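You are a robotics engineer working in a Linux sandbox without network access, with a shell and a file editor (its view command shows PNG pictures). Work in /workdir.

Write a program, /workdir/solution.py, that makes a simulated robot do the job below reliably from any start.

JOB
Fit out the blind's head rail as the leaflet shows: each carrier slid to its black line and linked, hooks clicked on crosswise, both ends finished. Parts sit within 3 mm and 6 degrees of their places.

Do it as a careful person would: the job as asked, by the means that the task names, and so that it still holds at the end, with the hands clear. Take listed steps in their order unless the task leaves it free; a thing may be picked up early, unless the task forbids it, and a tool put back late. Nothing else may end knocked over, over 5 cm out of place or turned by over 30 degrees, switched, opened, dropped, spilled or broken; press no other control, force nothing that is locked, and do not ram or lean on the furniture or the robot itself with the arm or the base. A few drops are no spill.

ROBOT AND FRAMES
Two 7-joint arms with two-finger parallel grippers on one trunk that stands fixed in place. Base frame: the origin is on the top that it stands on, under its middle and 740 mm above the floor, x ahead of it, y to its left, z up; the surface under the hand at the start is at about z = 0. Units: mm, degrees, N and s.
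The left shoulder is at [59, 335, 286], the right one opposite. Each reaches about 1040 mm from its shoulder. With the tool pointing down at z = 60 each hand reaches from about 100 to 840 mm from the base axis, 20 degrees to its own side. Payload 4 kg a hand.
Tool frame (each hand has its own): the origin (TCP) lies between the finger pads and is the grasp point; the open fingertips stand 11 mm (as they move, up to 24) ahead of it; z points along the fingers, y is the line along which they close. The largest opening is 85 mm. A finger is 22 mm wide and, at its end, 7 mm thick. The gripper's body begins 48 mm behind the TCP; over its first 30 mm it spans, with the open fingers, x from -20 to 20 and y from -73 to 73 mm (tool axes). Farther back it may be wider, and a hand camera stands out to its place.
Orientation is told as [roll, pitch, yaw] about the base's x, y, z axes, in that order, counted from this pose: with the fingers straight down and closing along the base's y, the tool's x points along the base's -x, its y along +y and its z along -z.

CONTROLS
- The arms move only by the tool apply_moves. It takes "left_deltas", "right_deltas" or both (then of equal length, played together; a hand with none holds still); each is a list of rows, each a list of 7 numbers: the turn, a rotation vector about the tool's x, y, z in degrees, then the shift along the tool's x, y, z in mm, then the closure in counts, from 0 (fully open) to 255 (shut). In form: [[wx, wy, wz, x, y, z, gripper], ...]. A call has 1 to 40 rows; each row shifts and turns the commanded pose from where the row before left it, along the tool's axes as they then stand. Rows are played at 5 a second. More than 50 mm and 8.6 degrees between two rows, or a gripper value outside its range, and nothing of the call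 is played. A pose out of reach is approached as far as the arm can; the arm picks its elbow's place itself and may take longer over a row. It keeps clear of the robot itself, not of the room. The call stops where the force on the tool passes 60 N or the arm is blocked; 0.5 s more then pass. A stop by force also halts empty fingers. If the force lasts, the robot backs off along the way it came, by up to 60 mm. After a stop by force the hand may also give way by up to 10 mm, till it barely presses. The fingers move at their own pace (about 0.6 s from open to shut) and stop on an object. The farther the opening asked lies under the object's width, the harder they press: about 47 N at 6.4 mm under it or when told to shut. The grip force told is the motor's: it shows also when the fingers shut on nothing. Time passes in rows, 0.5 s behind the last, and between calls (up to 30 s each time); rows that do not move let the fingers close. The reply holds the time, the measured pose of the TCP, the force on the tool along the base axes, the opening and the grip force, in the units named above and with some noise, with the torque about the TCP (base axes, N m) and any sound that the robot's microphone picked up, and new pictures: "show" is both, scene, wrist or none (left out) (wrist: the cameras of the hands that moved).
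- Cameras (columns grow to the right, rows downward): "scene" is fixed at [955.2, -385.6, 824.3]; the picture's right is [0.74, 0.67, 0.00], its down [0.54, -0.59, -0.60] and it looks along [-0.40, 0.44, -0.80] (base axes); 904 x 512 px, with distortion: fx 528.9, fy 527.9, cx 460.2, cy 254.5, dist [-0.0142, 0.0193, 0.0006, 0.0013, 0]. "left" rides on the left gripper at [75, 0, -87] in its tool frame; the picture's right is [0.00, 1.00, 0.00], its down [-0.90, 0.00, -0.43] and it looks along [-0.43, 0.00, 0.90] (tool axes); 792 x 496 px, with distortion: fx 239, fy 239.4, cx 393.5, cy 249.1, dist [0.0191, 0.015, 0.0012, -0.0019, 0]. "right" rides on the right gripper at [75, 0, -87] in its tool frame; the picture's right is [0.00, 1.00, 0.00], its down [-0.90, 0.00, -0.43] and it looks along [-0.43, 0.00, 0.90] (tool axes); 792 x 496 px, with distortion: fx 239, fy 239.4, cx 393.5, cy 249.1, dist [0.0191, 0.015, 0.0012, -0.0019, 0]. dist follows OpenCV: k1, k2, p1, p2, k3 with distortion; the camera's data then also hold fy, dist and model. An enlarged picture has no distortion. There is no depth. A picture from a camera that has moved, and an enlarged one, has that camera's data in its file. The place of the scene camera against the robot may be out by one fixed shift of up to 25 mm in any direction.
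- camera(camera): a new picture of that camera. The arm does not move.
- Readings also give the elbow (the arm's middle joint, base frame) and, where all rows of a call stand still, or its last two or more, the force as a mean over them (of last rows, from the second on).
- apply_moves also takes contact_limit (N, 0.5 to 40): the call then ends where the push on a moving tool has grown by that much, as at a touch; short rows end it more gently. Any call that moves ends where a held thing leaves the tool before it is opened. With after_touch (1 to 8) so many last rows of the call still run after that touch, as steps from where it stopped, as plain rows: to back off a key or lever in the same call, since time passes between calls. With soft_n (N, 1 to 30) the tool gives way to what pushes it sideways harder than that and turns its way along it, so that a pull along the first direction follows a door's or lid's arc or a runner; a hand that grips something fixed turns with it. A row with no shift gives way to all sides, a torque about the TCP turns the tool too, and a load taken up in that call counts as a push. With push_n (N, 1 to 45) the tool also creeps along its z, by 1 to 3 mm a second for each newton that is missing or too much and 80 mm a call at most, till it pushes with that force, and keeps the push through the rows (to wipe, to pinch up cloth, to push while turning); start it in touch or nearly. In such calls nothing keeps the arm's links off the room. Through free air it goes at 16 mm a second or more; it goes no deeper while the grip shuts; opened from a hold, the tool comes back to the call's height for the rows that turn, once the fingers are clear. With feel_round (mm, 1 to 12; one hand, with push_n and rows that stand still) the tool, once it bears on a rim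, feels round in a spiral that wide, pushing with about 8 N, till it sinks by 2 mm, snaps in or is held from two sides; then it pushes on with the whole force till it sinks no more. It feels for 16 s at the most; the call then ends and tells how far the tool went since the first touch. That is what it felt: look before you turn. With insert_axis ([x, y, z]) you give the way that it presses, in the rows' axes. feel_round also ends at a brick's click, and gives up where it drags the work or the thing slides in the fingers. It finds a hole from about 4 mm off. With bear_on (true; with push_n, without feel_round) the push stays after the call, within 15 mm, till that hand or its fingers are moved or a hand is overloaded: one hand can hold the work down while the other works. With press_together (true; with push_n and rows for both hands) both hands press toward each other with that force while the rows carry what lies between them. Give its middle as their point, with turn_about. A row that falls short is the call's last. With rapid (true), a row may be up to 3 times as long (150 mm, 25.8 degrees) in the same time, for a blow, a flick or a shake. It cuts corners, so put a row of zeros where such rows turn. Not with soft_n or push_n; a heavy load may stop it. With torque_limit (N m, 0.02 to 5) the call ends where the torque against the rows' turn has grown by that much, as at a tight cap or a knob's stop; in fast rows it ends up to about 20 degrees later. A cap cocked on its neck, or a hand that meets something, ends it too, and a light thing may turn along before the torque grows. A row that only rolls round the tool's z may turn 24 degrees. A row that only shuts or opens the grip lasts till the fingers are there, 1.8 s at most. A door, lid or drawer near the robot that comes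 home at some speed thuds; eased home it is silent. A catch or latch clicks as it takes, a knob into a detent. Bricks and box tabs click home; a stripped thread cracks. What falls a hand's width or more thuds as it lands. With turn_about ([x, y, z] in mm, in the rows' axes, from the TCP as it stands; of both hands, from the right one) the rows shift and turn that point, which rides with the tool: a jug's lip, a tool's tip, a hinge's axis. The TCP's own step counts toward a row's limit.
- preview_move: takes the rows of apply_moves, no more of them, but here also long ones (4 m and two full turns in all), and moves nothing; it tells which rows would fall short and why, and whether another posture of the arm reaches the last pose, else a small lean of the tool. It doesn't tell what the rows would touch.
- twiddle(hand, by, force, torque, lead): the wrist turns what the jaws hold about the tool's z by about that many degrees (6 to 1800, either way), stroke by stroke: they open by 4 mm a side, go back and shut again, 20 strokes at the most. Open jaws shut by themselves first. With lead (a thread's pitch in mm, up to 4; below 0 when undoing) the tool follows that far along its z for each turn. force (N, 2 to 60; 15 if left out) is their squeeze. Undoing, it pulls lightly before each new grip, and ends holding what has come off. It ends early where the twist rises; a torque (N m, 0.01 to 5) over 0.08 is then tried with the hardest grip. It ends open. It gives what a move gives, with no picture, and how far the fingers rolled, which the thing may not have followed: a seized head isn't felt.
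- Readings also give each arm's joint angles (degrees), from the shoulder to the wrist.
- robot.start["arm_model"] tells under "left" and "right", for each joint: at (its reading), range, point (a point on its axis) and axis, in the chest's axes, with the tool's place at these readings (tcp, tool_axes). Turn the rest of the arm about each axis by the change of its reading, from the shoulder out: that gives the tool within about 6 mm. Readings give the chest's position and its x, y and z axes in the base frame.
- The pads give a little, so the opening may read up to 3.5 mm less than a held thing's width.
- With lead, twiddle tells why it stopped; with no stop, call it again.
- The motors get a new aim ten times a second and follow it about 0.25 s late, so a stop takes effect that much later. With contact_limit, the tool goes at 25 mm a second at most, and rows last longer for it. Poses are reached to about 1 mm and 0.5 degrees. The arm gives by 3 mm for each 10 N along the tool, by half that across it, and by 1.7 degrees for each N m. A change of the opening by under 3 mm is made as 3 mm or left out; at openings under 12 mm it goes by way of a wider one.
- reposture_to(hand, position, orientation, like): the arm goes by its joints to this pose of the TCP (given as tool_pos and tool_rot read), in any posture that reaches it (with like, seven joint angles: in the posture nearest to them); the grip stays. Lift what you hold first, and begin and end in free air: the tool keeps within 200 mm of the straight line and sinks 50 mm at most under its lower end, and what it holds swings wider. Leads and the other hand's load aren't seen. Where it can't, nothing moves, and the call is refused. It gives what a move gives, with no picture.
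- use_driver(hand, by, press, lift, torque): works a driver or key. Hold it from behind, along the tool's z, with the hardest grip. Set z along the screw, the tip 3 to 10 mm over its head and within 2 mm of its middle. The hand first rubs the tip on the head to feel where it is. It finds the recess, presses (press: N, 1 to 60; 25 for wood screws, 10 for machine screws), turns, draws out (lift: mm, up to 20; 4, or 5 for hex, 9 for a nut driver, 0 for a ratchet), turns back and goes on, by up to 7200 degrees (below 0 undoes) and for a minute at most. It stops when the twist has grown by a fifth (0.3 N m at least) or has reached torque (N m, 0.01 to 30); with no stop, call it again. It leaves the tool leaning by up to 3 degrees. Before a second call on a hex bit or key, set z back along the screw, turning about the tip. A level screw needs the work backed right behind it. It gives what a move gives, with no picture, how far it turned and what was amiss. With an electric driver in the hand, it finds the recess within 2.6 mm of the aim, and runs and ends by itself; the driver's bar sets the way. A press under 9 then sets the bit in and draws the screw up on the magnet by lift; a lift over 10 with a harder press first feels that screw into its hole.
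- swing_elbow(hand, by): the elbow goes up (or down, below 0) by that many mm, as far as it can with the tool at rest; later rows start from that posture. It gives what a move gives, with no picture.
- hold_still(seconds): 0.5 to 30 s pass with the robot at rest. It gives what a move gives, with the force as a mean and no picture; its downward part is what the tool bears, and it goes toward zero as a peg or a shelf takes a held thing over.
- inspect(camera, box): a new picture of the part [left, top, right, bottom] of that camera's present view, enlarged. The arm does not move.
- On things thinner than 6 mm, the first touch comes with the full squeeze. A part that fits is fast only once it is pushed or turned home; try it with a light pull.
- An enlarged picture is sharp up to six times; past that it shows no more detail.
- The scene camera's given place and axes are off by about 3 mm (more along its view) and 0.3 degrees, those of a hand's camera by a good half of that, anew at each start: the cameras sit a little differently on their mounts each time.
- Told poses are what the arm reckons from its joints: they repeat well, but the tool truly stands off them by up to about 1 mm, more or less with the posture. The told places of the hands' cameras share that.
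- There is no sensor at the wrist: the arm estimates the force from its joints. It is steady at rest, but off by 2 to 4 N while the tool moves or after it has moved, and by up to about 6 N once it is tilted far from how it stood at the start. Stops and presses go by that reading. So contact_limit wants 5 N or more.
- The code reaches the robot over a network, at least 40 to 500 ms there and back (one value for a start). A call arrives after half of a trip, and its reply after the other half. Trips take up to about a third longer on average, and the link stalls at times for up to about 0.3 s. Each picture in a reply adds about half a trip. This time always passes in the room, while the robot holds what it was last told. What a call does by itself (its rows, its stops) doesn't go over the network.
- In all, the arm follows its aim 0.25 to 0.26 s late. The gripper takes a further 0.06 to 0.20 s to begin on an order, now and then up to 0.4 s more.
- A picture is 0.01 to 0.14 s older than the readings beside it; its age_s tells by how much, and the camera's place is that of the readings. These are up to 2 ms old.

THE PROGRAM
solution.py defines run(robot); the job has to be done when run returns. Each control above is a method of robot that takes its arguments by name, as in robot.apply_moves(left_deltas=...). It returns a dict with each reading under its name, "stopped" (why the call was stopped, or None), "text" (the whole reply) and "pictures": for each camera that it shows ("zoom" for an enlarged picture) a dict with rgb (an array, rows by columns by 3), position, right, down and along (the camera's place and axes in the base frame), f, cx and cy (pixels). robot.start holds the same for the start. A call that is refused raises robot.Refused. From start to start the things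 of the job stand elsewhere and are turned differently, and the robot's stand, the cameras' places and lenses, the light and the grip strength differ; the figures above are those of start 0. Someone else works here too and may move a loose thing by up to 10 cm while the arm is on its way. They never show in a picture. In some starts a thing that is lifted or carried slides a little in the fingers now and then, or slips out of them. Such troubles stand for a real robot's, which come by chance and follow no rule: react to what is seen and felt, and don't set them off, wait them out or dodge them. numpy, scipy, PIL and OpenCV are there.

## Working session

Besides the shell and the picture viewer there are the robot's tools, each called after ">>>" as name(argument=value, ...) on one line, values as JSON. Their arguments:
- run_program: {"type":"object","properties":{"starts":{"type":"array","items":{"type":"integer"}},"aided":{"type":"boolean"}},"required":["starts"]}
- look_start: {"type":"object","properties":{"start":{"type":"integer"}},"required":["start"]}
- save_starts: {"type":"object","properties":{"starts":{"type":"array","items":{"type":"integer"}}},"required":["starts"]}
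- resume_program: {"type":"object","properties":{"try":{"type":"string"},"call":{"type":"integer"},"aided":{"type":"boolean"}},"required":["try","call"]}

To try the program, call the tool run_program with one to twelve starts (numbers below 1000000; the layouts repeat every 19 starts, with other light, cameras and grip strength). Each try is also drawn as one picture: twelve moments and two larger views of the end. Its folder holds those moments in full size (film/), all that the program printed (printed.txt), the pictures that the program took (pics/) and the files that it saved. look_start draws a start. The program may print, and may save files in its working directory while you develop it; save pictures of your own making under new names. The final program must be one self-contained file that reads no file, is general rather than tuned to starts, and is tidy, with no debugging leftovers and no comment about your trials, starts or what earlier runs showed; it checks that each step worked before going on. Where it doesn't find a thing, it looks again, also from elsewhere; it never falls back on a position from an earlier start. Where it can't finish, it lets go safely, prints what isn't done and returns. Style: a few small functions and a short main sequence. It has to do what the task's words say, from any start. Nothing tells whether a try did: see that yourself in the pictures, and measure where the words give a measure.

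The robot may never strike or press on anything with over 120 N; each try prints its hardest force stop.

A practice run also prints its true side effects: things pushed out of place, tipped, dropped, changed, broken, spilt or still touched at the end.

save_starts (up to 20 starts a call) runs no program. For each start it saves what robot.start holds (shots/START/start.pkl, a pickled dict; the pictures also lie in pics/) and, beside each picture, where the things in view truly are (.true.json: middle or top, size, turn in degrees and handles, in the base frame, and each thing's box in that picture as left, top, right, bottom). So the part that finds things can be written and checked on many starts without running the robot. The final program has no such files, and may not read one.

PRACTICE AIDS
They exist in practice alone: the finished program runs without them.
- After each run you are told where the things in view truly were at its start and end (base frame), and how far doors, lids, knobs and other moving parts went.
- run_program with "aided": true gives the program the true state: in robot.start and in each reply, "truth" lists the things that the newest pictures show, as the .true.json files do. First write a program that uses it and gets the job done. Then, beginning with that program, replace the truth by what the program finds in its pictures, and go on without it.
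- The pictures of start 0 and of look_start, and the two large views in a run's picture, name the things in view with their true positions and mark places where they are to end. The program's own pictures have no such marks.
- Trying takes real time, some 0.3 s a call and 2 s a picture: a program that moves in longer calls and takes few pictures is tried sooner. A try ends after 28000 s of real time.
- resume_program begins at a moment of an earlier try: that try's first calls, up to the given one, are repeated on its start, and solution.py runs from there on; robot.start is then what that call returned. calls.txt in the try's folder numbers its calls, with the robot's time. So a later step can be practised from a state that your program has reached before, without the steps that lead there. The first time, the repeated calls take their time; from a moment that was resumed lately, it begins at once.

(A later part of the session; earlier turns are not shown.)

View /tmp/m.jpg

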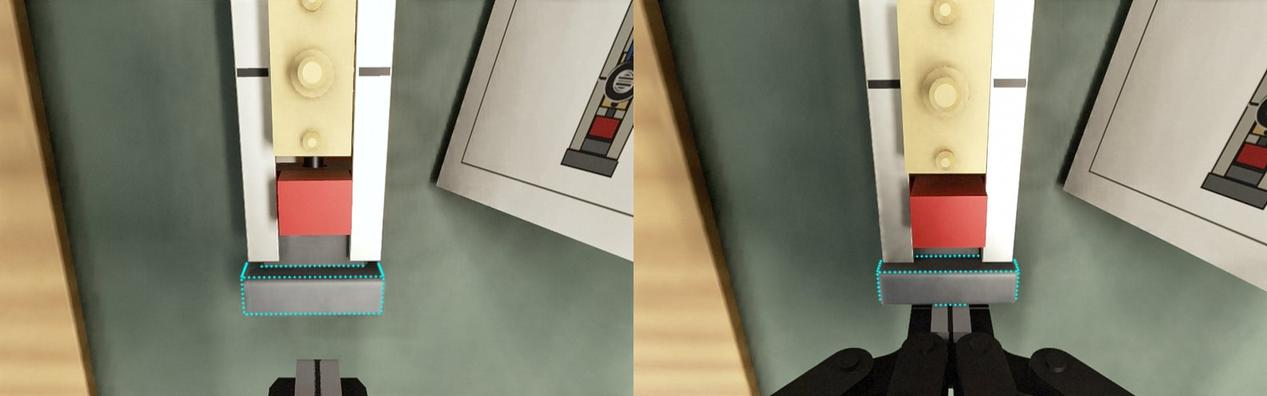

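```bash
cd /workdir; ls; wc -l src/*.py; cat build.sh; cat src/a_geo.py src/b_view.py
```

```text
__pycache__
build.sh
cal.py
collect.py
dbg.py
dev.py
dev2.py
lg.py
lib0.py
meas2.py
measure.py
mont.py
off.py
pads.py
pfit.py
pics
res.py
rp.py
runs
shots
show.py
solution.py
src
start0
t1.py
t2.py
t3.py
t4.py
t5.py
t6.py
t7.py
t8.py
t9.py
ta.py
x1.py
xlib.py
zm.py
  163 src/a_geo.py
  176 src/b_view.py
   91 src/c_parts.py
  105 src/d_scene.py
  172 src/e_arm.py
  111 src/f_bench.py
  100 src/g_plan.py
  130 src/h_moves.py
  308 src/i_steps.py
 1356 total
#!/bin/bash
cd /workdir; cat src/*.py $@ > solution.py; python3 -c "import solution" && wc -l solution.py
import collections
import contextlib
import copy
import functools
import itertools

import cv2
import numpy as np
from numpy.lib.stride_tricks import sliding_window_view
from scipy.spatial import ConvexHull
from scipy.spatial.transform import Rotation

X, Y, Z = np.eye(3)
inv = np.linalg.inv


# ---------------------------------------------------------------- geometry

def pose(at=(0, 0, 0), axes=np.eye(3)):
    T = np.eye(4)
    T[:3, :3], T[:3, 3] = axes, at
    return T


def shift(x=0., y=0., z=0.):
    return pose((x, y, z))


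def turn(vector, about=(0, 0, 0)):
    """Rotation by a rotation vector in degrees about a point."""
    R = Rotation.from_rotvec(np.array(vector, float), degrees=True).as_matrix()
    return pose(about - R @ about, R)


def turn_between(A, B):
    """Rotation vector from pose A to pose B, in degrees and A's axes."""
    return Rotation.from_matrix(A[:3, :3].T @ B[:3, :3]).as_rotvec(degrees=True)


def mismatch(A, B):
    """How far two poses lie apart, in mm and in degrees."""
    return np.array([norm((B - A)[:3, 3]), norm(turn_between(A, B))])


def blend(A, B, share):
    T = A @ turn(share * turn_between(A, B))
    T[:3, 3] += share * (B - A)[:3, 3]
    return T


def moved(T, points):
    return np.asarray(points, float) @ T[:3, :3].T + T[:3, 3]


def norm(v):
    return np.linalg.norm(v, axis=-1)


def unit(v):
    return v / (norm(v)[..., None] + 1e-12)


def angle(a, b):
    return np.degrees(np.arccos(np.clip(unit(a) @ unit(b), -1, 1)))


def box(x0, x1, y0, y1, z0, z1, radius=0.):
    """Corner points of a box, with rounded edges if a radius is given."""
    mid, half = np.array([x0 + x1, y0 + y1, z0 + z1]) / 2, np.abs([x1 - x0, y1 - y0, z1 - z0]) / 2
    signs = np.array(list(itertools.product((-1, 1), repeat=3)))
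    bulge = unit(np.array(list(itertools.product((0., 1.), repeat=3)))[1:]) if radius else np.zeros((1, 3))
    return (mid + signs[:, None] * (half - radius + radius * bulge)).reshape(-1, 3)


def lathe(*rings, x=0., sides=24):
    """Corner points of a round body about z; each ring is (radius, height)."""
    a = np.arange(sides) * 2 * np.pi / sides
    return np.vstack([np.c_[x + r * np.cos(a), r * np.sin(a), np.full(sides, z)] for r, z in rings])


def hole(at, normal, radius):
    """Outline of a round hole in a face."""
    u = unit(np.cross(normal, [.3, .5, .8]))
    a = np.arange(20)[:, None] * np.pi / 10
    return at + radius * (np.cos(a) * u + np.sin(a) * np.cross(normal, u)), normal


def patch(x0, x1, y0, y1, z, normal=Z):
    """Outline of a slot or a printed mark in a level face."""
    return np.array([[x0, y0, z], [x1, y0, z], [x1, y1, z], [x0, y1, z]], float), normal


class Shape:
    """A union of convex solids with outlines on its faces, sampled along its edges."""

    def __init__(self, solids, outlines=(), step=1.5):
        self.solids = [np.asarray(s, float) for s in solids]
        hulls = [ConvexHull(s) for s in self.solids]
        faces = [np.unique(h.equations.round(3), axis=0) for h in hulls]
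        self.planes, self.first = np.vstack(faces), np.cumsum([0] + [len(f) for f in faces[:-1]])
        self.corners = np.vstack(self.solids)
        self.middle = (self.corners.min(0) + self.corners.max(0)) / 2
        self.radius = norm(self.corners - self.middle).max()
        edges = [(loop[i - 1], loop[i], n, n) for loop, n in outlines for i in range(len(loop))]
        for h in hulls:
            for i, k in itertools.product(range(len(h.simplices)), range(3)):
                n, m = h.equations[i, :3], h.equations[h.neighbors[i, k], :3]
                if i < h.neighbors[i, k] and n @ m < .999:
                    edges.append((*h.points[np.delete(h.simplices[i], k)], n, m))
        rows = []
        for a, b, n, m in edges:
            count = int(np.ceil(norm(b - a) / step)) if norm(b - a) > .5 or n @ m == 1 else 0
            rows += [(*(a + (b - a) * (i + .5) / count), *unit(b - a), *n, *m, norm(b - a) / count)
                     for i in range(count)]
        rows = np.array(rows)
        p, n, m = rows[:, :3], rows[:, 6:9], rows[:, 9:12]
        drawn, crease = (n * m).sum(1) > .9999, (n * m).sum(1) < .8
        filled = sum(self.distance(p + .15 * unit(i * n + j * m + 1e-9)) < 0 for i in (-1, 1) for j in (-1, 1))
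        keep = drawn | (self.distance(p) > -.05) & ~(crease & (filled % 2 == 0))
        self.points, self.tangents, self.faces = p[keep], rows[keep, 3:6], rows[keep, 6:12].reshape(-1, 2, 3)
        self.lengths, self.sharp = rows[keep, 12], (drawn | crease)[keep]

    def across(self):
        """The same shape with only the edges that run across its x."""
        shape, keep = copy.copy(self), abs(self.tangents[:, 0]) < .5
        for name in ('points', 'tangents', 'faces', 'lengths', 'sharp'):
            setattr(shape, name, getattr(self, name)[keep])
        return shape

    def distance(self, points):
        """How far points lie outside the shape (a lower bound; below 0 inside)."""
        d = points @ self.planes[:, :3].T + self.planes[:, 3]
        return np.maximum.reduceat(d, self.first, axis=1).min(1)

    def hides(self, points, eye, margin=-.25):
        """Which points the shape, grown by a margin, hides from the eye."""
        near = (points @ self.planes[:, :3].T + self.planes[:, 3] - margin).astype(np.float32)
        far = (self.planes[:, :3] @ eye + self.planes[:, 3] - margin).astype(np.float32)
        t = near / (near - far + 1e-9)
        enter = np.maximum.reduceat(np.where(near > 0, np.where(far > 0, 2, t), 0), self.first, axis=1)
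        leave = np.minimum.reduceat(np.where((near <= 0) & (far > 0), t, 1), self.first, axis=1)
        return (enter < leave).any(1)

    def seen_edges(self, eye):
        """Indices of the edge samples that show from the eye."""
        front = np.einsum('ikj,ij->ik', self.faces, unit(eye - self.points)) > .01
        seen = np.flatnonzero((front[:, 0] != front[:, 1]) | self.sharp & front[:, 0])
        return seen[~self.hides(self.points[seen], eye)]


def gap(shape, T, other, U):
    """About how far apart two placed shapes are; below 0 where they overlap."""
    M = inv(T) @ U
    rough = max(shape.distance(moved(M, [other.middle]))[0] - other.radius,
                other.distance(moved(inv(M), [shape.middle]))[0] - shape.radius)
    if rough > 25:
        return rough
    return min(shape.distance(moved(M, other.points)).min(), other.distance(moved(inv(M), shape.points)).min())


def best(results):
    """The pose and score with the highest score."""
    return max(results, key=lambda result: result[1])


# ---------------------------------------------------------------- fitting shapes to pictures

def camera_pose(picture):
    axes = np.c_[picture['right'], picture['down'], picture['along']]
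    return pose(picture['position'], Rotation.from_matrix(axes).as_matrix())


class View:
    """A picture without distortion, its camera's pose and the shapes that block its sight."""

    def __init__(self, picture, correction=np.eye(4)):
        self.rgb, self.f = picture['rgb'], picture['f']
        self.centre = np.array([picture['cx'], picture['cy']])
        if 'dist' in picture:
            K = np.array([[self.f, 0, picture['cx']], [0, picture['fy'], picture['cy']], [0, 0, 1]])
            square = K.copy()
            square[1, 1] = self.f
            self.rgb = cv2.undistort(self.rgb, K, np.asarray(picture['dist']), None, square)
        self.pose = camera_pose(picture) @ correction
        self.blockers, self.tensors, self.maps, self.focus = [], {}, {}, None

    def within(self, mask):
        """The same view, with only the edges in or beside a mask."""
        view = copy.copy(self)
        view.tensors, view.maps, view.focus = {}, {}, cv2.dilate(np.float32(mask), np.ones((9, 9)))
        return view

    def behind(self, things):
        """The same view, with more placed shapes that block its sight."""
        view = copy.copy(self)
        view.blockers = self.blockers + things
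        return view

    @property
    def eye(self):
        return self.pose[:3, 3]

    def project(self, points):
        p = (np.asarray(points, float) - self.eye) @ self.pose[:3, :3]
        return p[..., :2] / np.maximum(p[..., 2:], 1) * self.f + self.centre

    def off_middle(self, point):
        return norm(self.project(point) - np.array(self.rgb.shape[1::-1]) / 2)

    def pixels_per_mm(self, points):
        return self.f / np.maximum((points - self.eye) @ self.pose[:3, 2], 1)

    def shows(self, points, border=3):
        """Which points lie in the picture and behind no blocker."""
        uv = self.project(points)
        ok = ((uv > border) & (uv < np.array(self.rgb.shape[1::-1]) - 1 - border)).all(1)
        for shape, T in self.blockers:
            if ok.any():
                ok[ok] = ~shape.hides(moved(inv(T), points[ok]), moved(inv(T), self.eye), .4)
        return ok

    def tensor(self, level):
        """Products of the colour gradients in the picture halved so many times."""
        if level not in self.tensors:
            image = np.sqrt(self.rgb.astype(np.float32) + 6)
            for _ in range(level):
                image = cv2.pyrDown(image)
            image = cv2.GaussianBlur(image, (0, 0), .7 if level else 1.1)
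            gx, gy = (cv2.Sobel(image, cv2.CV_32F, d, 1 - d, scale=1 / 8) for d in (1, 0))
            self.tensors[level] = np.dstack([(gx * gx).sum(2), (gx * gy).sum(2), (gy * gy).sum(2)])
            if self.focus is not None:
                self.tensors[level] *= cv2.resize(self.focus, image.shape[1::-1])[..., None]
        return self.tensors[level]

    def edge_maps(self, level):
        """How likely an edge is at each pixel of that halved picture, for twelve directions."""
        if level not in self.maps:
            a = np.arange(12) * np.pi / 12
            squares = [contrast(self.tensor(level), n) ** 2 for n in np.c_[np.cos(a), np.sin(a)]]
            self.maps[level] = np.pad(np.float32([c / (c + .15 ** 2) for c in squares]), ((0, 0), (99, 99), (99, 99)))
        return self.maps[level]

    def edges(self, shape, T):
        """The shape's visible edge samples: points, their pixels, normals in the picture, weights."""
        seen = shape.seen_edges(moved(inv(T), self.eye))
        seen = seen[self.shows(moved(T, shape.points[seen]))]
        points = moved(T, shape.points[seen])
        uv = self.project(points)
        along = self.project(points + shape.tangents[seen] @ T[:3, :3].T) - uv
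        weights = shape.lengths[seen] * norm(along) / self.pixels_per_mm(points)
        return points, uv, unit(along[:, ::-1] * [1, -1]), weights


def contrast(tensor, normals):
    """Strength of the edges that run square to the normals."""
    nx, ny = normals[..., 0], normals[..., 1]
    across = nx * nx * tensor[..., 0] + 2 * nx * ny * tensor[..., 1] + ny * ny * tensor[..., 2]
    return np.sqrt(np.maximum(across - 4 * (tensor[..., 0] + tensor[..., 2] - across), 0))


def nearest_edges(view, uv, normals, reach):
    """Offsets (pixels) and strengths (0 to 1) of the best edges within reach along the normals."""
    level = int(np.clip(np.log2(reach / 3), 0, 3))
    size = 2 ** level
    taps = np.arange(-int(reach / size) - 2, int(reach / size) + 3)
    at = (uv[:, None] / size + taps[:, None] * normals[:, None]).astype(np.float32)
    c = contrast(cv2.remap(view.tensor(level), at, None, cv2.INTER_LINEAR), normals[:, None])
    before, mid, after = c[:, :-2], c[:, 1:-1], c[:, 2:]
    peak = (mid > before) & (mid >= after)
    offsets = size * (taps[1:-1] + peak * .5 * (after - before) / np.maximum(2 * mid - before - after, 1e-6))
    strengths = peak * mid ** 2 / (mid ** 2 + .07 ** 2)
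    best = (strengths * mid ** .25 * np.exp(-(offsets / reach) ** 2)).argmax(1)[:, None]
    return np.take_along_axis(offsets, best, 1)[:, 0], np.take_along_axis(strengths, best, 1)[:, 0]


def fit(shape, T, views, reaches=(3, 2, 1.2, .7, .4), slack=(20, 20, 20, 30, 30, 30)):
    """Moves a shape onto the edges in the views, within ever shorter reaches (mm).

    slack is how freely it shifts (mm) and turns (degrees) in its own axes.
    Returns the pose and the share of its edges that the pictures bear out."""
    start, hold = T, np.diag(1 / np.square(slack))
    for reach in reaches:
        samples = []
        for view in views:
            points, uv, normals, weights = view.edges(shape, T)
            if len(points):
                scale = view.pixels_per_mm(points.mean(0))
                wide = max(reach * scale, 1.5)
                offsets, strengths = nearest_edges(view, uv, normals, wide)
                local, goal = moved(inv(T), points), (uv * normals).sum(1) + offsets
                samples.append((view, local, normals, goal, weights, strengths, scale, wide))
        if not samples:
            return T, 0.
        for _ in range(3):
            H, found, total = hold.copy(), 0., 10.
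            g = hold @ np.r_[moved(inv(T) @ start, shape.middle) - shape.middle, turn_between(T, start)]
            for view, local, normals, goal, weights, strengths, scale, wide in samples:
                points = moved(T, local)
                miss = goal - (view.project(points) * normals).sum(1)
                p = (points - view.eye) @ view.pose[:3, :3]
                slope = np.c_[normals, -(normals * p[:, :2]).sum(1) / p[:, 2]] * view.f / p[:, 2:] / scale
                slope = slope @ view.pose[:3, :3].T @ T[:3, :3]
                J = np.c_[slope, np.radians(np.cross(local - shape.middle, slope))]
                w = weights * strengths / (1 + (miss / wide * 2) ** 2) ** 2
                H, g = H + J.T * w @ J, g + J.T * w @ miss / scale
                found += (weights * strengths * np.exp(-(miss / wide) ** 2)).sum()
                total += weights.sum()
            step = np.linalg.solve(H, g)
            T = T @ shift(*step[:3]) @ turn(step[3:], shape.middle)
    return T, found / total


def search(shape, poses, views, spans=(0, 0, 0), grain=1.):
    """Shifts each pose within the spans to where most of its edges show; returns the poses, best first."""
    steps = np.stack(np.meshgrid(*(np.arange(-(s // grain), s // grain + 1) * grain for s in spans)), -1).reshape(-1, 3)
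    points, layers, results = moved(poses[0], shape.points), [], []
    for view in views:
        shown = view.shows(points)
        middle = points[shown if shown.any() else ~shown].mean(0)
        level = int(np.clip(np.round(np.log2(view.pixels_per_mm(middle) * grain)), 0, 4))
        offsets = np.rint((view.project(middle + steps) - view.project(middle)) / 2 ** level)
        du, dv = np.clip(offsets, -98, 98).astype(int).T
        windows = sliding_window_view(view.edge_maps(level), (np.ptp(dv) + 1, np.ptp(du) + 1), axis=(1, 2))
        layers.append((view, 2 ** level, windows, [99 + du.min(), 99 + dv.min()], dv - dv.min(), du - du.min()))
    for T in poses:
        found, total = np.zeros(len(steps)), 10.
        for view, size, windows, corner, dv, du in layers:
            _, uv, normals, weights = view.edges(shape, T)
            u, v = (np.rint(uv / size).astype(int) + corner).T
            directions = np.rint(np.arctan2(normals[:, 1], normals[:, 0]) * 12 / np.pi).astype(int) % 12
            found += np.tensordot(np.float32(weights), windows[directions, v, u], 1)[dv, du]
            total += weights.sum()
        results.append((found.max() / total, shift(*steps[found.argmax()]) @ T))
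    return [T for _, T in sorted(results, key=lambda r: -r[0])]


def locate(shape, poses, views, spans, grain=1., tries=6, **options):
    """The best fit among the most promising poses, with its score."""
    return best(fit(shape, T, views, **options) for T in search(shape, poses, views, spans, grain)[:tries])
```

```bash
cd /workdir; cat src/c_parts.py src/d_scene.py src/e_arm.py
```

```text
# ---------------------------------------------------------------- the parts
# Each part's own axes are those it has in the finished rail: x toward the open end, z up.

def slider(half, *extras):
    return Shape([box(-half, half, -16.5, 16.5, 0, 19, 1.3), box(-half, half, -9.5, 9.5, 16, 36), *extras],
                 [hole(np.array([s * half, 0, 9.5]), s * X, 3.9) for s in SIDES])


def tip_length(opening):
    """How far the fingertips stand ahead of the TCP."""
    return np.sqrt(57.15 ** 2 - (opening / 2 - 4.9) ** 2) - 32.05


def pads(opening):
    """The two finger pads in the tool's axes."""
    tip, inner, a = tip_length(opening), opening / 2, np.radians(np.arange(0, 91, 22.5))
    rim = [(11, tip - 37.4), *zip(6.2 + 4.8 * np.cos(a), tip - 4.8 + 4.8 * np.sin(a))]
    seam = np.array([[11, inner + 1.55, tip - 37.4], [11, inner + 1.55, tip - 4.8]])
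    return Shape([[(k * x, s * y, z) for x, z in rim for k in SIDES for y in (inner, inner + 6.6)] for s in SIDES],
                 [(seam * [1, s, 1], X) for s in SIDES], step=1)


@functools.cache
def hand(opening, whole=True):
    """The gripper in the tool's axes: whole, or just what its own camera can see."""
    pad = [(x, y, z) for x, z in ((6.2, 0), (9.6, 1.4), (11, 4.8), (11, 38)) for y in (0, 6.6)]
    lever = [(11, 6, 20), (11, 6.6, 6), (11, 15, 14), (13.5, 31, 45), (13.5, 31, 60), (13.5, 3, 60)]
    fingers = [[(k * x, s * (opening / 2 + y), tip_length(opening) - z) for x, y, z in outline for k in SIDES]
               for outline in (pad, lever) for s in SIDES]
    body = [box(-40, 40, -46, 46, -310, -78), box(30, 98, -24, 24, -205, -72)]
    return Shape(fingers + [box(-20, 20, -73, 73, -90, -44)] + body * whole, step=4)


class Kind:
    """A kind of part: its shape and colour, the sides it can lie on and the handles it can be held by.

    A rest is a direction that points down, the upright one first; the first few (steady) serve to set it down.
    A handle is a closing direction, a width and a middle; the first is the one that it is fitted by."""

    def __init__(self, name, shape, colour, rests, steady, handles, depth, two_way=True):
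        self.name, self.shape, self.colour, self.handles, self.depth = name, shape, colour, handles, depth
        self.steady, self.twins = steady, [np.eye(4), turn(180 * Z)][:1 + two_way]
        self.rests = []
        for down in unit(np.array(rests, float)):
            T = turn(angle(down, -Z) * unit(np.cross(down, -Z) + 1e-6 * X))
            self.rests.append(shift(*-moved(T, shape.middle)[:2], -moved(T, shape.corners)[:, 2].min()) @ T)

    def lying(self, step, sides=None):
        """Its poses at rest on the origin, turned in steps of so many degrees."""
        return np.array([turn(yaw * Z) @ rest for rest in self.rests[:sides] for yaw in range(0, 360, step)])


SIDES = (-1, 1)
LENGTH, LINES, SPINDLE, FLOOR = 430., np.linspace(55, 379, 5), 14.8, 3.1
ROUND = [np.array([np.cos(a), np.sin(a), 0]) for a in np.arange(6) * np.pi / 6]
LEAFLET = Shape([[(x, y, z) for y in (-210, 210) for x, z in ((0, 0), (-148.5, 257), (-152, 257), (-160, 0))]], step=4)
RAIL = Shape([box(0, 34, -20.7, 20.7, 0, 32), lathe((3, 32), (3, 43), (2, 44), x=SPINDLE),
              box(34, LENGTH, -19.8, 19.8, 0, FLOOR),
              moved(shift(z=13) @ turn(90 * Y), lathe((3, 34), (3, 425.2), (1, 427.2), sides=16)),
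              *(box(34, LENGTH, s * 16.95, s * 19.8, FLOOR, 23.3) for s in SIDES),
              *(box(34, LENGTH, s * 10.45, s * 19.8, 23.3, 26) for s in SIDES)],
             [patch(x - .95, x + .95, s * 11.4, s * 18.9, 26) for x in LINES for s in SIDES], step=2)
CARRIER = Kind('carrier', slider(18, lathe((4.8, 36), (4.8, 40.6)), lathe((3, 40.6), (3, 48), (2, 49)),
                                 *(lathe((2.2, 36), (2.2, 39.1), (.8, 40.8), x=s * 14.45, sides=12) for s in SIDES)),
               'beige', [-Z, X, Y, (0, 17, 7)], 2, [(Y, 19, 30 * Z), (Y, 33, 11 * Z), (X, 36, 22 * Z)], 5)
STOP = Kind('end stop', slider(7), 'red', [-Z, X, Y, (0, 17, 7), Z], 2,
            [(Y, 19, 30 * Z), (Y, 33, 10 * Z), (X, 14, 20 * Z)], 5)
PLUG = Kind('end plug', Shape([box(0, 11.9, -20.7, 20.7, .3, 31.7), box(-11.8, 0, -16.4, 16.4, 4.2, 22)],
                              [hole(np.array([-11.8, 0, 13]), -X, 3.9)]),
            'grey', [-Z, X, Y, -Y, Z, -X, (-3.9, 0, -11.8), (-9.7, 0, 11.8)], 4,
            [(Y, 41.4, (9, 0, 20)), (Y, 41.4, (6, 0, 14)), (X, 23.7, 14 * Z), (Z, 31.4, (6, 0, 16))], 8, two_way=False)
LINK = Kind('link', Shape([box(-33.5, 33.5, -6.5, 6.5, 0, 4), box(-11.9, 11.9, -6.5, 6.5, 4, 13.8)],
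                          [patch(s * 21, s * 31, -2.9, 2.9, z, n) for s in SIDES for z, n in ((4, Z), (0, -Z))]),
            'blue', [-Z, Y, Z], 2, [(Y, 13, 8 * Z), (X, 23.8, 10 * Z), (X, 67, 2 * Z), (Z, 13.8, 7 * Z)], 5.5)
HOOK = Kind('hook', Shape([lathe((13.5, 0), (13.5, 3), sides=32), lathe((7, 3), (7, 12.4), (6.3, 13)),
                           *(box(s * .9, s * 3.1, -6, 6, 13, 33) for s in SIDES)], [hole(0 * Z, -Z, 4.05)]),
            'black', [-Z, (30, 0, 10.4), (0, 30, 7.5)], 3,
            [(X, 6.2, 23 * Z), (Y, 12, 21 * Z), *((ROUND[i], 13.5, 21 * Z) for i in (1, 2, 4, 5)),
             (Z, 33, 16.5 * Z), (X, 27, 1.5 * Z), (Y, 27, 1.5 * Z)], 9)
EYE = Kind('wand eye', Shape([lathe((8, 0), (8, 18.5), (6.5, 20)),
                              moved(shift(z=25.1) @ turn(90 * X), lathe((7, -2), (7, 2)))],
                             [hole(0 * Z, -Z, 4.05), *(hole(np.array([0, 2 * s, 25.1]), s * Y, 4) for s in SIDES)]),
           'yellow', [-Z, *ROUND], 7, [(Y, 4, 26 * Z), *((a, 16, 11 * Z) for a in ROUND)], 4.8)
SLIDERS = CARRIER, STOP, PLUG
LANE = Shape([box(LENGTH, LENGTH + 68, -36, 36, -5, 60), box(0, LENGTH, -14, 14, 5, 60)], step=4)
MIDWAYS = (LINES[1:] + LINES[:-1]) / 2
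SEATS = [*((CARRIER, shift(x, 0, FLOOR)) for x in LINES), (STOP, shift(LENGTH - 19.2, 0, FLOOR)), (PLUG, shift(LENGTH)),
         *((LINK, shift(x, 0, FLOOR + 36)) for x in MIDWAYS), *((HOOK, shift(x, 0, FLOOR + 40.4)) for x in LINES),
         (EYE, shift(SPINDLE, 0, 32))]


# ---------------------------------------------------------------- finding things

CELL, BOARD, LEVEL = 2.5, 8., (20, 20, .01, .01, .01, 10)
GRID = np.dstack(np.meshgrid(np.arange(50, 920, CELL), np.arange(-720, 720, CELL), indexing='ij'))


def colours(view):
    """Masks of the colours of the job, judged against the green of the table."""
    red, green, blue = np.log(cv2.GaussianBlur(view.rgb, (0, 0), 1.2) + np.float32(8)).transpose(2, 0, 1)
    tints, table = np.dstack([red - blue, green - (red + blue) / 2, green]), np.array([.15, .12, 4.8])
    for _ in range(4):
        table = np.median(np.vstack([table, tints[::5, ::5][(abs(tints[::5, ::5] - table) < [.2, .05, .7]).all(2)]]), 0)
    warm, leafy, bright = (tints - table).transpose(2, 0, 1)
    hue = leafy - np.interp(warm, (.2, .35, .5, .7, 1), (-.075, -.03, 0, .02, .04))
    beige = hue > np.median(np.r_[hue[(warm > .3) & (abs(hue) < .05) & (bright > 0)], np.full(9000, -.02)]) + .022
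    plain = (leafy < -.065) & (leafy > -.35) & (warm > -.4) & (warm < np.where(bright < -1, .7, .2))
    masks = dict(table=(abs(warm) < .14) & (abs(leafy) < .06) & (bright > -1), wood=(warm > .25) & (leafy > -.1) & ~beige,
                 plain=plain, white=plain & (bright > 0), grey=plain & (abs(bright + .2) < .5), black=plain & (bright < -.4),
                 blue=warm < -.45, red=(leafy < -.35) & (warm > .6), yellow=(leafy > .14) & (warm > .6),
                 beige=beige & (warm > .15) & (leafy < .14))
    return {name: cv2.morphologyEx(np.uint8(mask), cv2.MORPH_OPEN, np.ones((3, 3))) for name, mask in masks.items()}


def chart(views, masks, z):
    """A map at a height: the share of the views in which each cell lies in the view's mask."""
    found = seen = 0
    for view, mask in zip(views, masks):
        uv = np.float32(view.project(np.insert(GRID, 2, z, axis=2)))
        found = found + cv2.remap(np.float32(mask), uv, None, cv2.INTER_NEAREST)
        seen = seen + cv2.remap(np.ones(mask.shape, np.float32), uv, None, cv2.INTER_NEAREST)
    return found / np.maximum(seen, 1)


def patches(mask, least):
    """The places of the cells in each patch of a map that covers at least so many square mm, largest first."""
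    _, labels, stats, _ = cv2.connectedComponentsWithStats(np.uint8(mask))
    areas = stats[1:, cv2.CC_STAT_AREA] * CELL ** 2
    return [np.float32(GRID[labels == i + 1]) for i in np.argsort(-areas) if areas[i] > least]


def placings(image, fields):
    """Level poses, one for each heading and best first, whose weighted fields gather the most of a map."""
    x, y = np.meshgrid(*[np.arange(-240, 241, 2 * CELL)] * 2, indexing='ij')
    pattern = np.float32(sum(w * ((x0 <= x) & (x <= x1) & (y0 <= abs(y)) & (abs(y) <= y1)) for x0, x1, y0, y1, w in fields))
    image, results = cv2.blur(np.float32(image), (2, 2))[::2, ::2], []
    for heading in np.arange(0, 360, 1.5):
        turned = cv2.warpAffine(pattern, cv2.getRotationMatrix2D((48, 48), heading, 1), pattern.shape)
        sums = cv2.filter2D(image, -1, turned, borderType=cv2.BORDER_CONSTANT)
        results.append((sums.max(), shift(*GRID[::2, ::2].reshape(-1, 2)[sums.argmax()]) @ turn(heading * Z)))
    return [T for _, T in sorted(results, key=lambda r: -r[0])]


def silhouette(view, things, margin):
    """The pixels that placed shapes cover, with a margin in mm."""
    mask = np.zeros(view.rgb.shape[:2], np.uint8)
    for shape, T in things:
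        rim = int(1 + 2 * margin * min(view.pixels_per_mm(moved(T, shape.middle)), 10))
        for solid in shape.solids:
            outline = cv2.convexHull(np.int32(np.clip(view.project(moved(T, solid)), -9999, 9999)))
            cv2.polylines(cv2.fillConvexPoly(mask, outline, 1), [outline], True, 1, rim)
    return mask


def identify(shape, poses, views, spans, grain, reaches, breadth):
    """Fits of a part, each a pose and a score: the likeliest of the poses are also tried at a tilt."""
    poses = search(shape, poses, views, spans, 2.)[:breadth]
    tilts = [turn(a * X + b * Y + c * Z) for a, b, c in itertools.product((-16, 0, 16), (-16, 0, 16), (-7, 7))]
    for T in list(poses):
        middle = shift(*moved(T, shape.middle))
        poses += search(shape, [middle @ tilt @ inv(middle) @ T for tilt in tilts], views, (6, 6, 6), grain)[:1]
    return [fit(shape, T, views, reaches) for T in poses]


def find_rail(views, whites, greens):
    """Two white lips with a block at one end, amid the green."""
    fields = [(-215, 215, 10, 20, 1), (-215, -181, 0, 10, 1), (-215, 215, 25, 35, -.5),
              (-235, -218, 0, 20, -1), (218, 235, 10, 20, -1)]
    T = placings(chart(views, whites, 26) - chart(views, greens, 26), fields)[0]
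    poses = [T @ turn(a * Z) @ shift(-LENGTH / 2) for a in (-1, 0, 1, 179, 180, 181)]
    return locate(RAIL, poses, views, (10, 10, 0), 1.5, 4, reaches=(4, 3, 2, 1.4), slack=LEVEL)


def find_leaflet(views, plains, greens):
    """A wide colourless field with a straight front edge."""
    fields = [(-100, 0, 0, 210, .3), (3, 15, 0, 225, -2), (-30, 0, 213, 240, -2)]
    T = placings(chart(views, plains, 0) - chart(views, greens, 0), fields)[0]
    return fit(LEAFLET, T, views, (8, 5, 3), LEVEL)


def find_table(views, greens):
    """A map of how far each cell lies inside the table's edge."""
    cells = patches(cv2.erode(np.uint8(chart(views, greens, 0) > .7), np.ones((3, 3))), 0)[0]
    outline = np.int32((cv2.convexHull(cells) - GRID[0, 0])[..., ::-1] / CELL)
    inside = cv2.fillConvexPoly(np.zeros(GRID.shape[:2], np.uint8), outline, 1)
    return CELL * cv2.distanceTransform(inside * (norm(GRID) > 130), cv2.DIST_L2, 5)


def find_boards(views, woods, table):
    """The placed shapes of the boards that lie on the table."""
    cells = cv2.erode(np.uint8((chart(views, woods, BOARD) > .6) & (table > 3)), np.ones((2, 2)))
    outlines = map(cv2.minAreaRect, patches(cv2.morphologyEx(cells, cv2.MORPH_CLOSE, np.ones((9, 9))), 8000))
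    return [(Shape([box(-a / 2 - 2, a / 2 + 2, -b / 2 - 2, b / 2 + 2, -9, BOARD)], step=4), shift(*at) @ turn(yaw * Z))
            for at, (a, b), yaw in outlines]


# ---------------------------------------------------------------- the arms

DOWN, CRUISE, ALOFT = pose(axes=np.diag([-1., 1, -1])), 112., 335.
OPENINGS, COUNTS = (0, 4.4, 15.2, 28.4, 45.2, 58.4, 72.4, 85.2), (255, 240, 210, 170, 120, 80, 40, 0)


class Trouble(Exception):
    """A step did not work out."""


class OutOfReach(Trouble):
    """An arm fell short of a pose."""


def require(condition, otherwise):
    if not condition:
        raise Trouble(otherwise)


def upright_tool(at, yaw=0.):
    return shift(*at) @ turn(yaw * Z) @ DOWN


class Arm:
    """One arm with its gripper and camera.

    T is the measured tool pose, aim the commanded one, and grasp the tool's pose in the axes of its load."""

    def __init__(self, robot, side):
        self.robot, self.side, self.sign = robot, side, 1 if side == 'left' else -1
        self.counts, self.snapped = 0, False
        self.read(robot.start)
        self.aim, self.load, self.grasp, self.calibrated = self.T, None, None, False
        self.lens = robot.start['pictures'][side]
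        self.mount, self.correction = inv(self.T) @ camera_pose(self.lens), np.eye(4)
        model = robot.start['arm_model'][side]
        joints = np.array(model['point']) + robot.start['chest position']
        self.shoulder = joints[1]
        self.upper, self.fore = norm(joints[3] - joints[1]), norm(joints[5] - joints[3])
        self.length = norm(np.array(model['tcp']) - model['point'][5])

    def read(self, reply):
        axes = Rotation.from_euler('xyz', reply[self.side + '_tool_rot'], degrees=True).as_matrix()
        self.T = pose(reply[self.side + '_tool_pos'], axes) @ DOWN
        self.force, self.elbow = np.array(reply[self.side + '_contact_force']), reply[self.side + '_elbow']
        self.width, self.joints = reply[self.side + '_width'], reply[self.side + '_joint angles']
        self.snapped |= 'snap' in reply['text']

    @property
    def held(self):
        """The placed shape of the load."""
        return self.load.part.kind.shape, self.T @ inv(self.grasp)

    def links(self, T):
        """Elbow and wrist, from the shoulder, for tool poses with the elbow up."""
        wrist = T[..., :3, 3] - self.length * T[..., :3, 2] - self.shoulder
        reach, ahead = norm(wrist)[..., None], unit(wrist)
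        cos = np.clip((reach ** 2 + self.upper ** 2 - self.fore ** 2) / (2 * reach * self.upper), -1, 1)
        return self.upper * (cos * ahead + np.sqrt(1 - cos ** 2) * unit(Z - ahead * ahead[..., 2:])), wrist

    def posture(self, T):
        """The wrist's distance from the shoulder, its bend, and its twist (0 with the camera outward)."""
        elbow, wrist = self.links(T)
        x, y, z = np.moveaxis(np.einsum('...ij,...i->...j', T[..., :3, :3], unit(wrist - elbow)), -1, 0)
        return norm(wrist), np.degrees(np.arccos(np.clip(z, -1, 1))), np.degrees(np.arctan2(-y, x))

    def strain(self, T):
        """How near tool poses come to the arm's limits; infinite beyond them."""
        reach, bend, twist = self.posture(T)
        excess = np.maximum([(reach - 660) / 40, (420 - reach) / 60, (45 - bend) / 12, (bend - 95) / 12], 0)
        allowed = (280 < reach) & (reach < 720) & (15 < bend) & (bend < 110) & (abs(twist) < 158)
        return np.where(allowed, (excess ** 2).sum(0) + (twist / 135) ** 4, np.inf)

    def route(self, goal, height):
        """Poses that lead up to a height and round the shoulder, without overtwisting, to above a goal."""
        ends, way = [], []
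        for T in (self.aim, goal):
            T = shift(z=max(height - T[2, 3], 0)) @ T
            x, y, z = T[:3, 3] - self.shoulder
            ends.append(np.r_[np.arctan2(y, x), np.hypot(x, y), z, self.posture(T)[2], T[:3, 2]])
        ends[0][3] += 360 * round((self.sign * self.joints[6] - ends[0][3]) / 360)
        distance, degrees = norm((goal - self.aim)[:3, 3]), abs(ends[1][3] - ends[0][3])
        for share in np.linspace(0, 1, 2 + int(max(distance / 80, degrees / 25, mismatch(self.aim, goal)[1] / 25))):
            bearing, radius, z, twist, *axis = ends[0] + share * (ends[1] - ends[0])
            axis = unit(axis - Z * np.sin(share * np.pi) * norm(ends[1][4:] - ends[0][4:]))
            x = unit(np.cross(Y, axis))
            T = pose(self.shoulder + [radius * np.cos(bearing), radius * np.sin(bearing), z], np.c_[x, np.cross(axis, x), axis])
            wrist = self.links(T)[1]
            T[:3, 3] += unit(wrist) * np.clip(norm(wrist), 280, 722) - wrist
            way.append(T @ turn((twist - self.posture(T)[2]) * Z))
        return way

    def rows(self, way, step=45.):
        """Rows that lead from the commanded pose through the poses of a way, and then stand still."""
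        rows, last = [], self.aim
        for goal in way:
            count = int(np.ceil(max(norm((goal - last)[:3, 3]) / step, norm(turn_between(last, goal)) / 8.4) - 1e-4))
            stages = [last] + [blend(last, goal, (i + 1) / count) for i in range(count)]
            rows += [[*map(float, np.r_[turn_between(A, B), (inv(A) @ B)[:3, 3]]), self.counts]
                     for A, B in zip(stages, stages[1:])]
            last = goal
        return rows + [[0] * 6 + [self.counts]]

    def move(self, *way, step=45., **options):
        """Goes through the poses; returns why it was stopped, or None."""
        rows, stopped, short = self.rows(way, step), None, False
        while rows and not stopped and not short:
            reply = self.robot.apply_moves(**{self.side + '_deltas': rows[:40]}, **options)
            rows, stopped, short = rows[40:], reply['stopped'], 'out of reach' in reply['text']
            self.read(reply)
        free = all(mismatch(way[-1], self.T) < 1.5) and norm(self.force) < 7
        self.aim = self.T if stopped or short else blend(way[-1], self.T, .25 * free)
        if self.load and self.width < 1:
            self.load = None
            raise Trouble(f'the {self.side} hand lost its part')
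        return stopped

    def go(self, *way, **options):
        """Goes through poses in free air, and makes sure that it got there."""
        stopped = self.move(*way, **options)
        off = mismatch(way[-1], self.T)
        self.aim = blend(self.aim, self.T, .8 * any(off >= 1.5))
        require(not stopped, f'the {self.side} arm was {stopped}')
        if any(off > (8, 5)):
            raise OutOfReach(f'the {self.side} arm fell short')

    def unwind(self):
        """Rises, and goes by its joints to a plain posture high over the table."""
        self.move(self.route(self.aim, ALOFT)[0])
        at = [590, 220 * self.sign, ALOFT]
        self.read(self.robot.reposture_to(hand=self.side, position=at, orientation=[0, 0, 180],
                                          like=[10, 30, 0, 60, 0, 90, 0]))
        self.aim = self.T

    def touch(self, goal, limit=8):
        """Goes slowly toward a pose, as far as it can without pressing; returns how far it stays off."""
        if self.move(goal, contact_limit=limit) and mismatch(goal, self.T)[0] > 2:
            self.move(goal, contact_limit=limit + 3)
        return mismatch(goal, self.T)[0]

    def creep(self, *way):
        for goal in way:
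            require(self.touch(goal, 10) < 3.5, f'the {self.side} hand met something')

    def set_fingers(self, opening):
        self.counts = int(round(np.interp(opening, OPENINGS, COUNTS)))
        self.read(self.robot.apply_moves(**{self.side + '_deltas': self.rows([])}))

    def photo(self, points, zoom=6.):
        """An enlarged view that just holds the points."""
        p = moved(inv(self.T @ self.mount @ self.correction), np.reshape(points, (-1, 3)))
        uv = p[:, :2] / np.maximum(p[:, 2:], 1) * self.lens['f'] + [self.lens['cx'], self.lens['cy']]
        size = np.array(self.lens['rgb'].shape[1::-1], float)
        half = size / 2 * np.clip((np.ptp(uv, axis=0) / size).max(), 1 / zoom, .95)
        mid = np.clip((uv.min(0) + uv.max(0)) / 2, half, size - half)
        corners = [int(v) for v in np.r_[mid - half, mid + half]]
        picture = self.robot.inspect(camera=self.side, box=corners)['pictures']['zoom']
        self.T = camera_pose(picture) @ inv(self.mount)
        return View(picture, self.correction).behind([(hand(round(self.width), False), self.T)])

    def calibrate(self):
        """Finds where the camera truly sits, from a picture of the finger pads."""
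        self.set_fingers(50)
        shape = pads(50.3)
        view = self.photo(moved(self.T, box(-11, 11, -36, 36, -25, 30)))
        view.pose, view.blockers = self.mount, []
        T, score = locate(shape, [shift(*(k * self.mount[:3, 2])) for k in range(-8, 9, 2)], [view], (6, 6, 0), .3, 9,
                          reaches=(1.2, .7, .4, .3), slack=(5, 5, 5, .01, .01, .01))
        if score > .6:
            self.correction, self.calibrated = inv(self.mount) @ inv(T) @ self.mount, True
```

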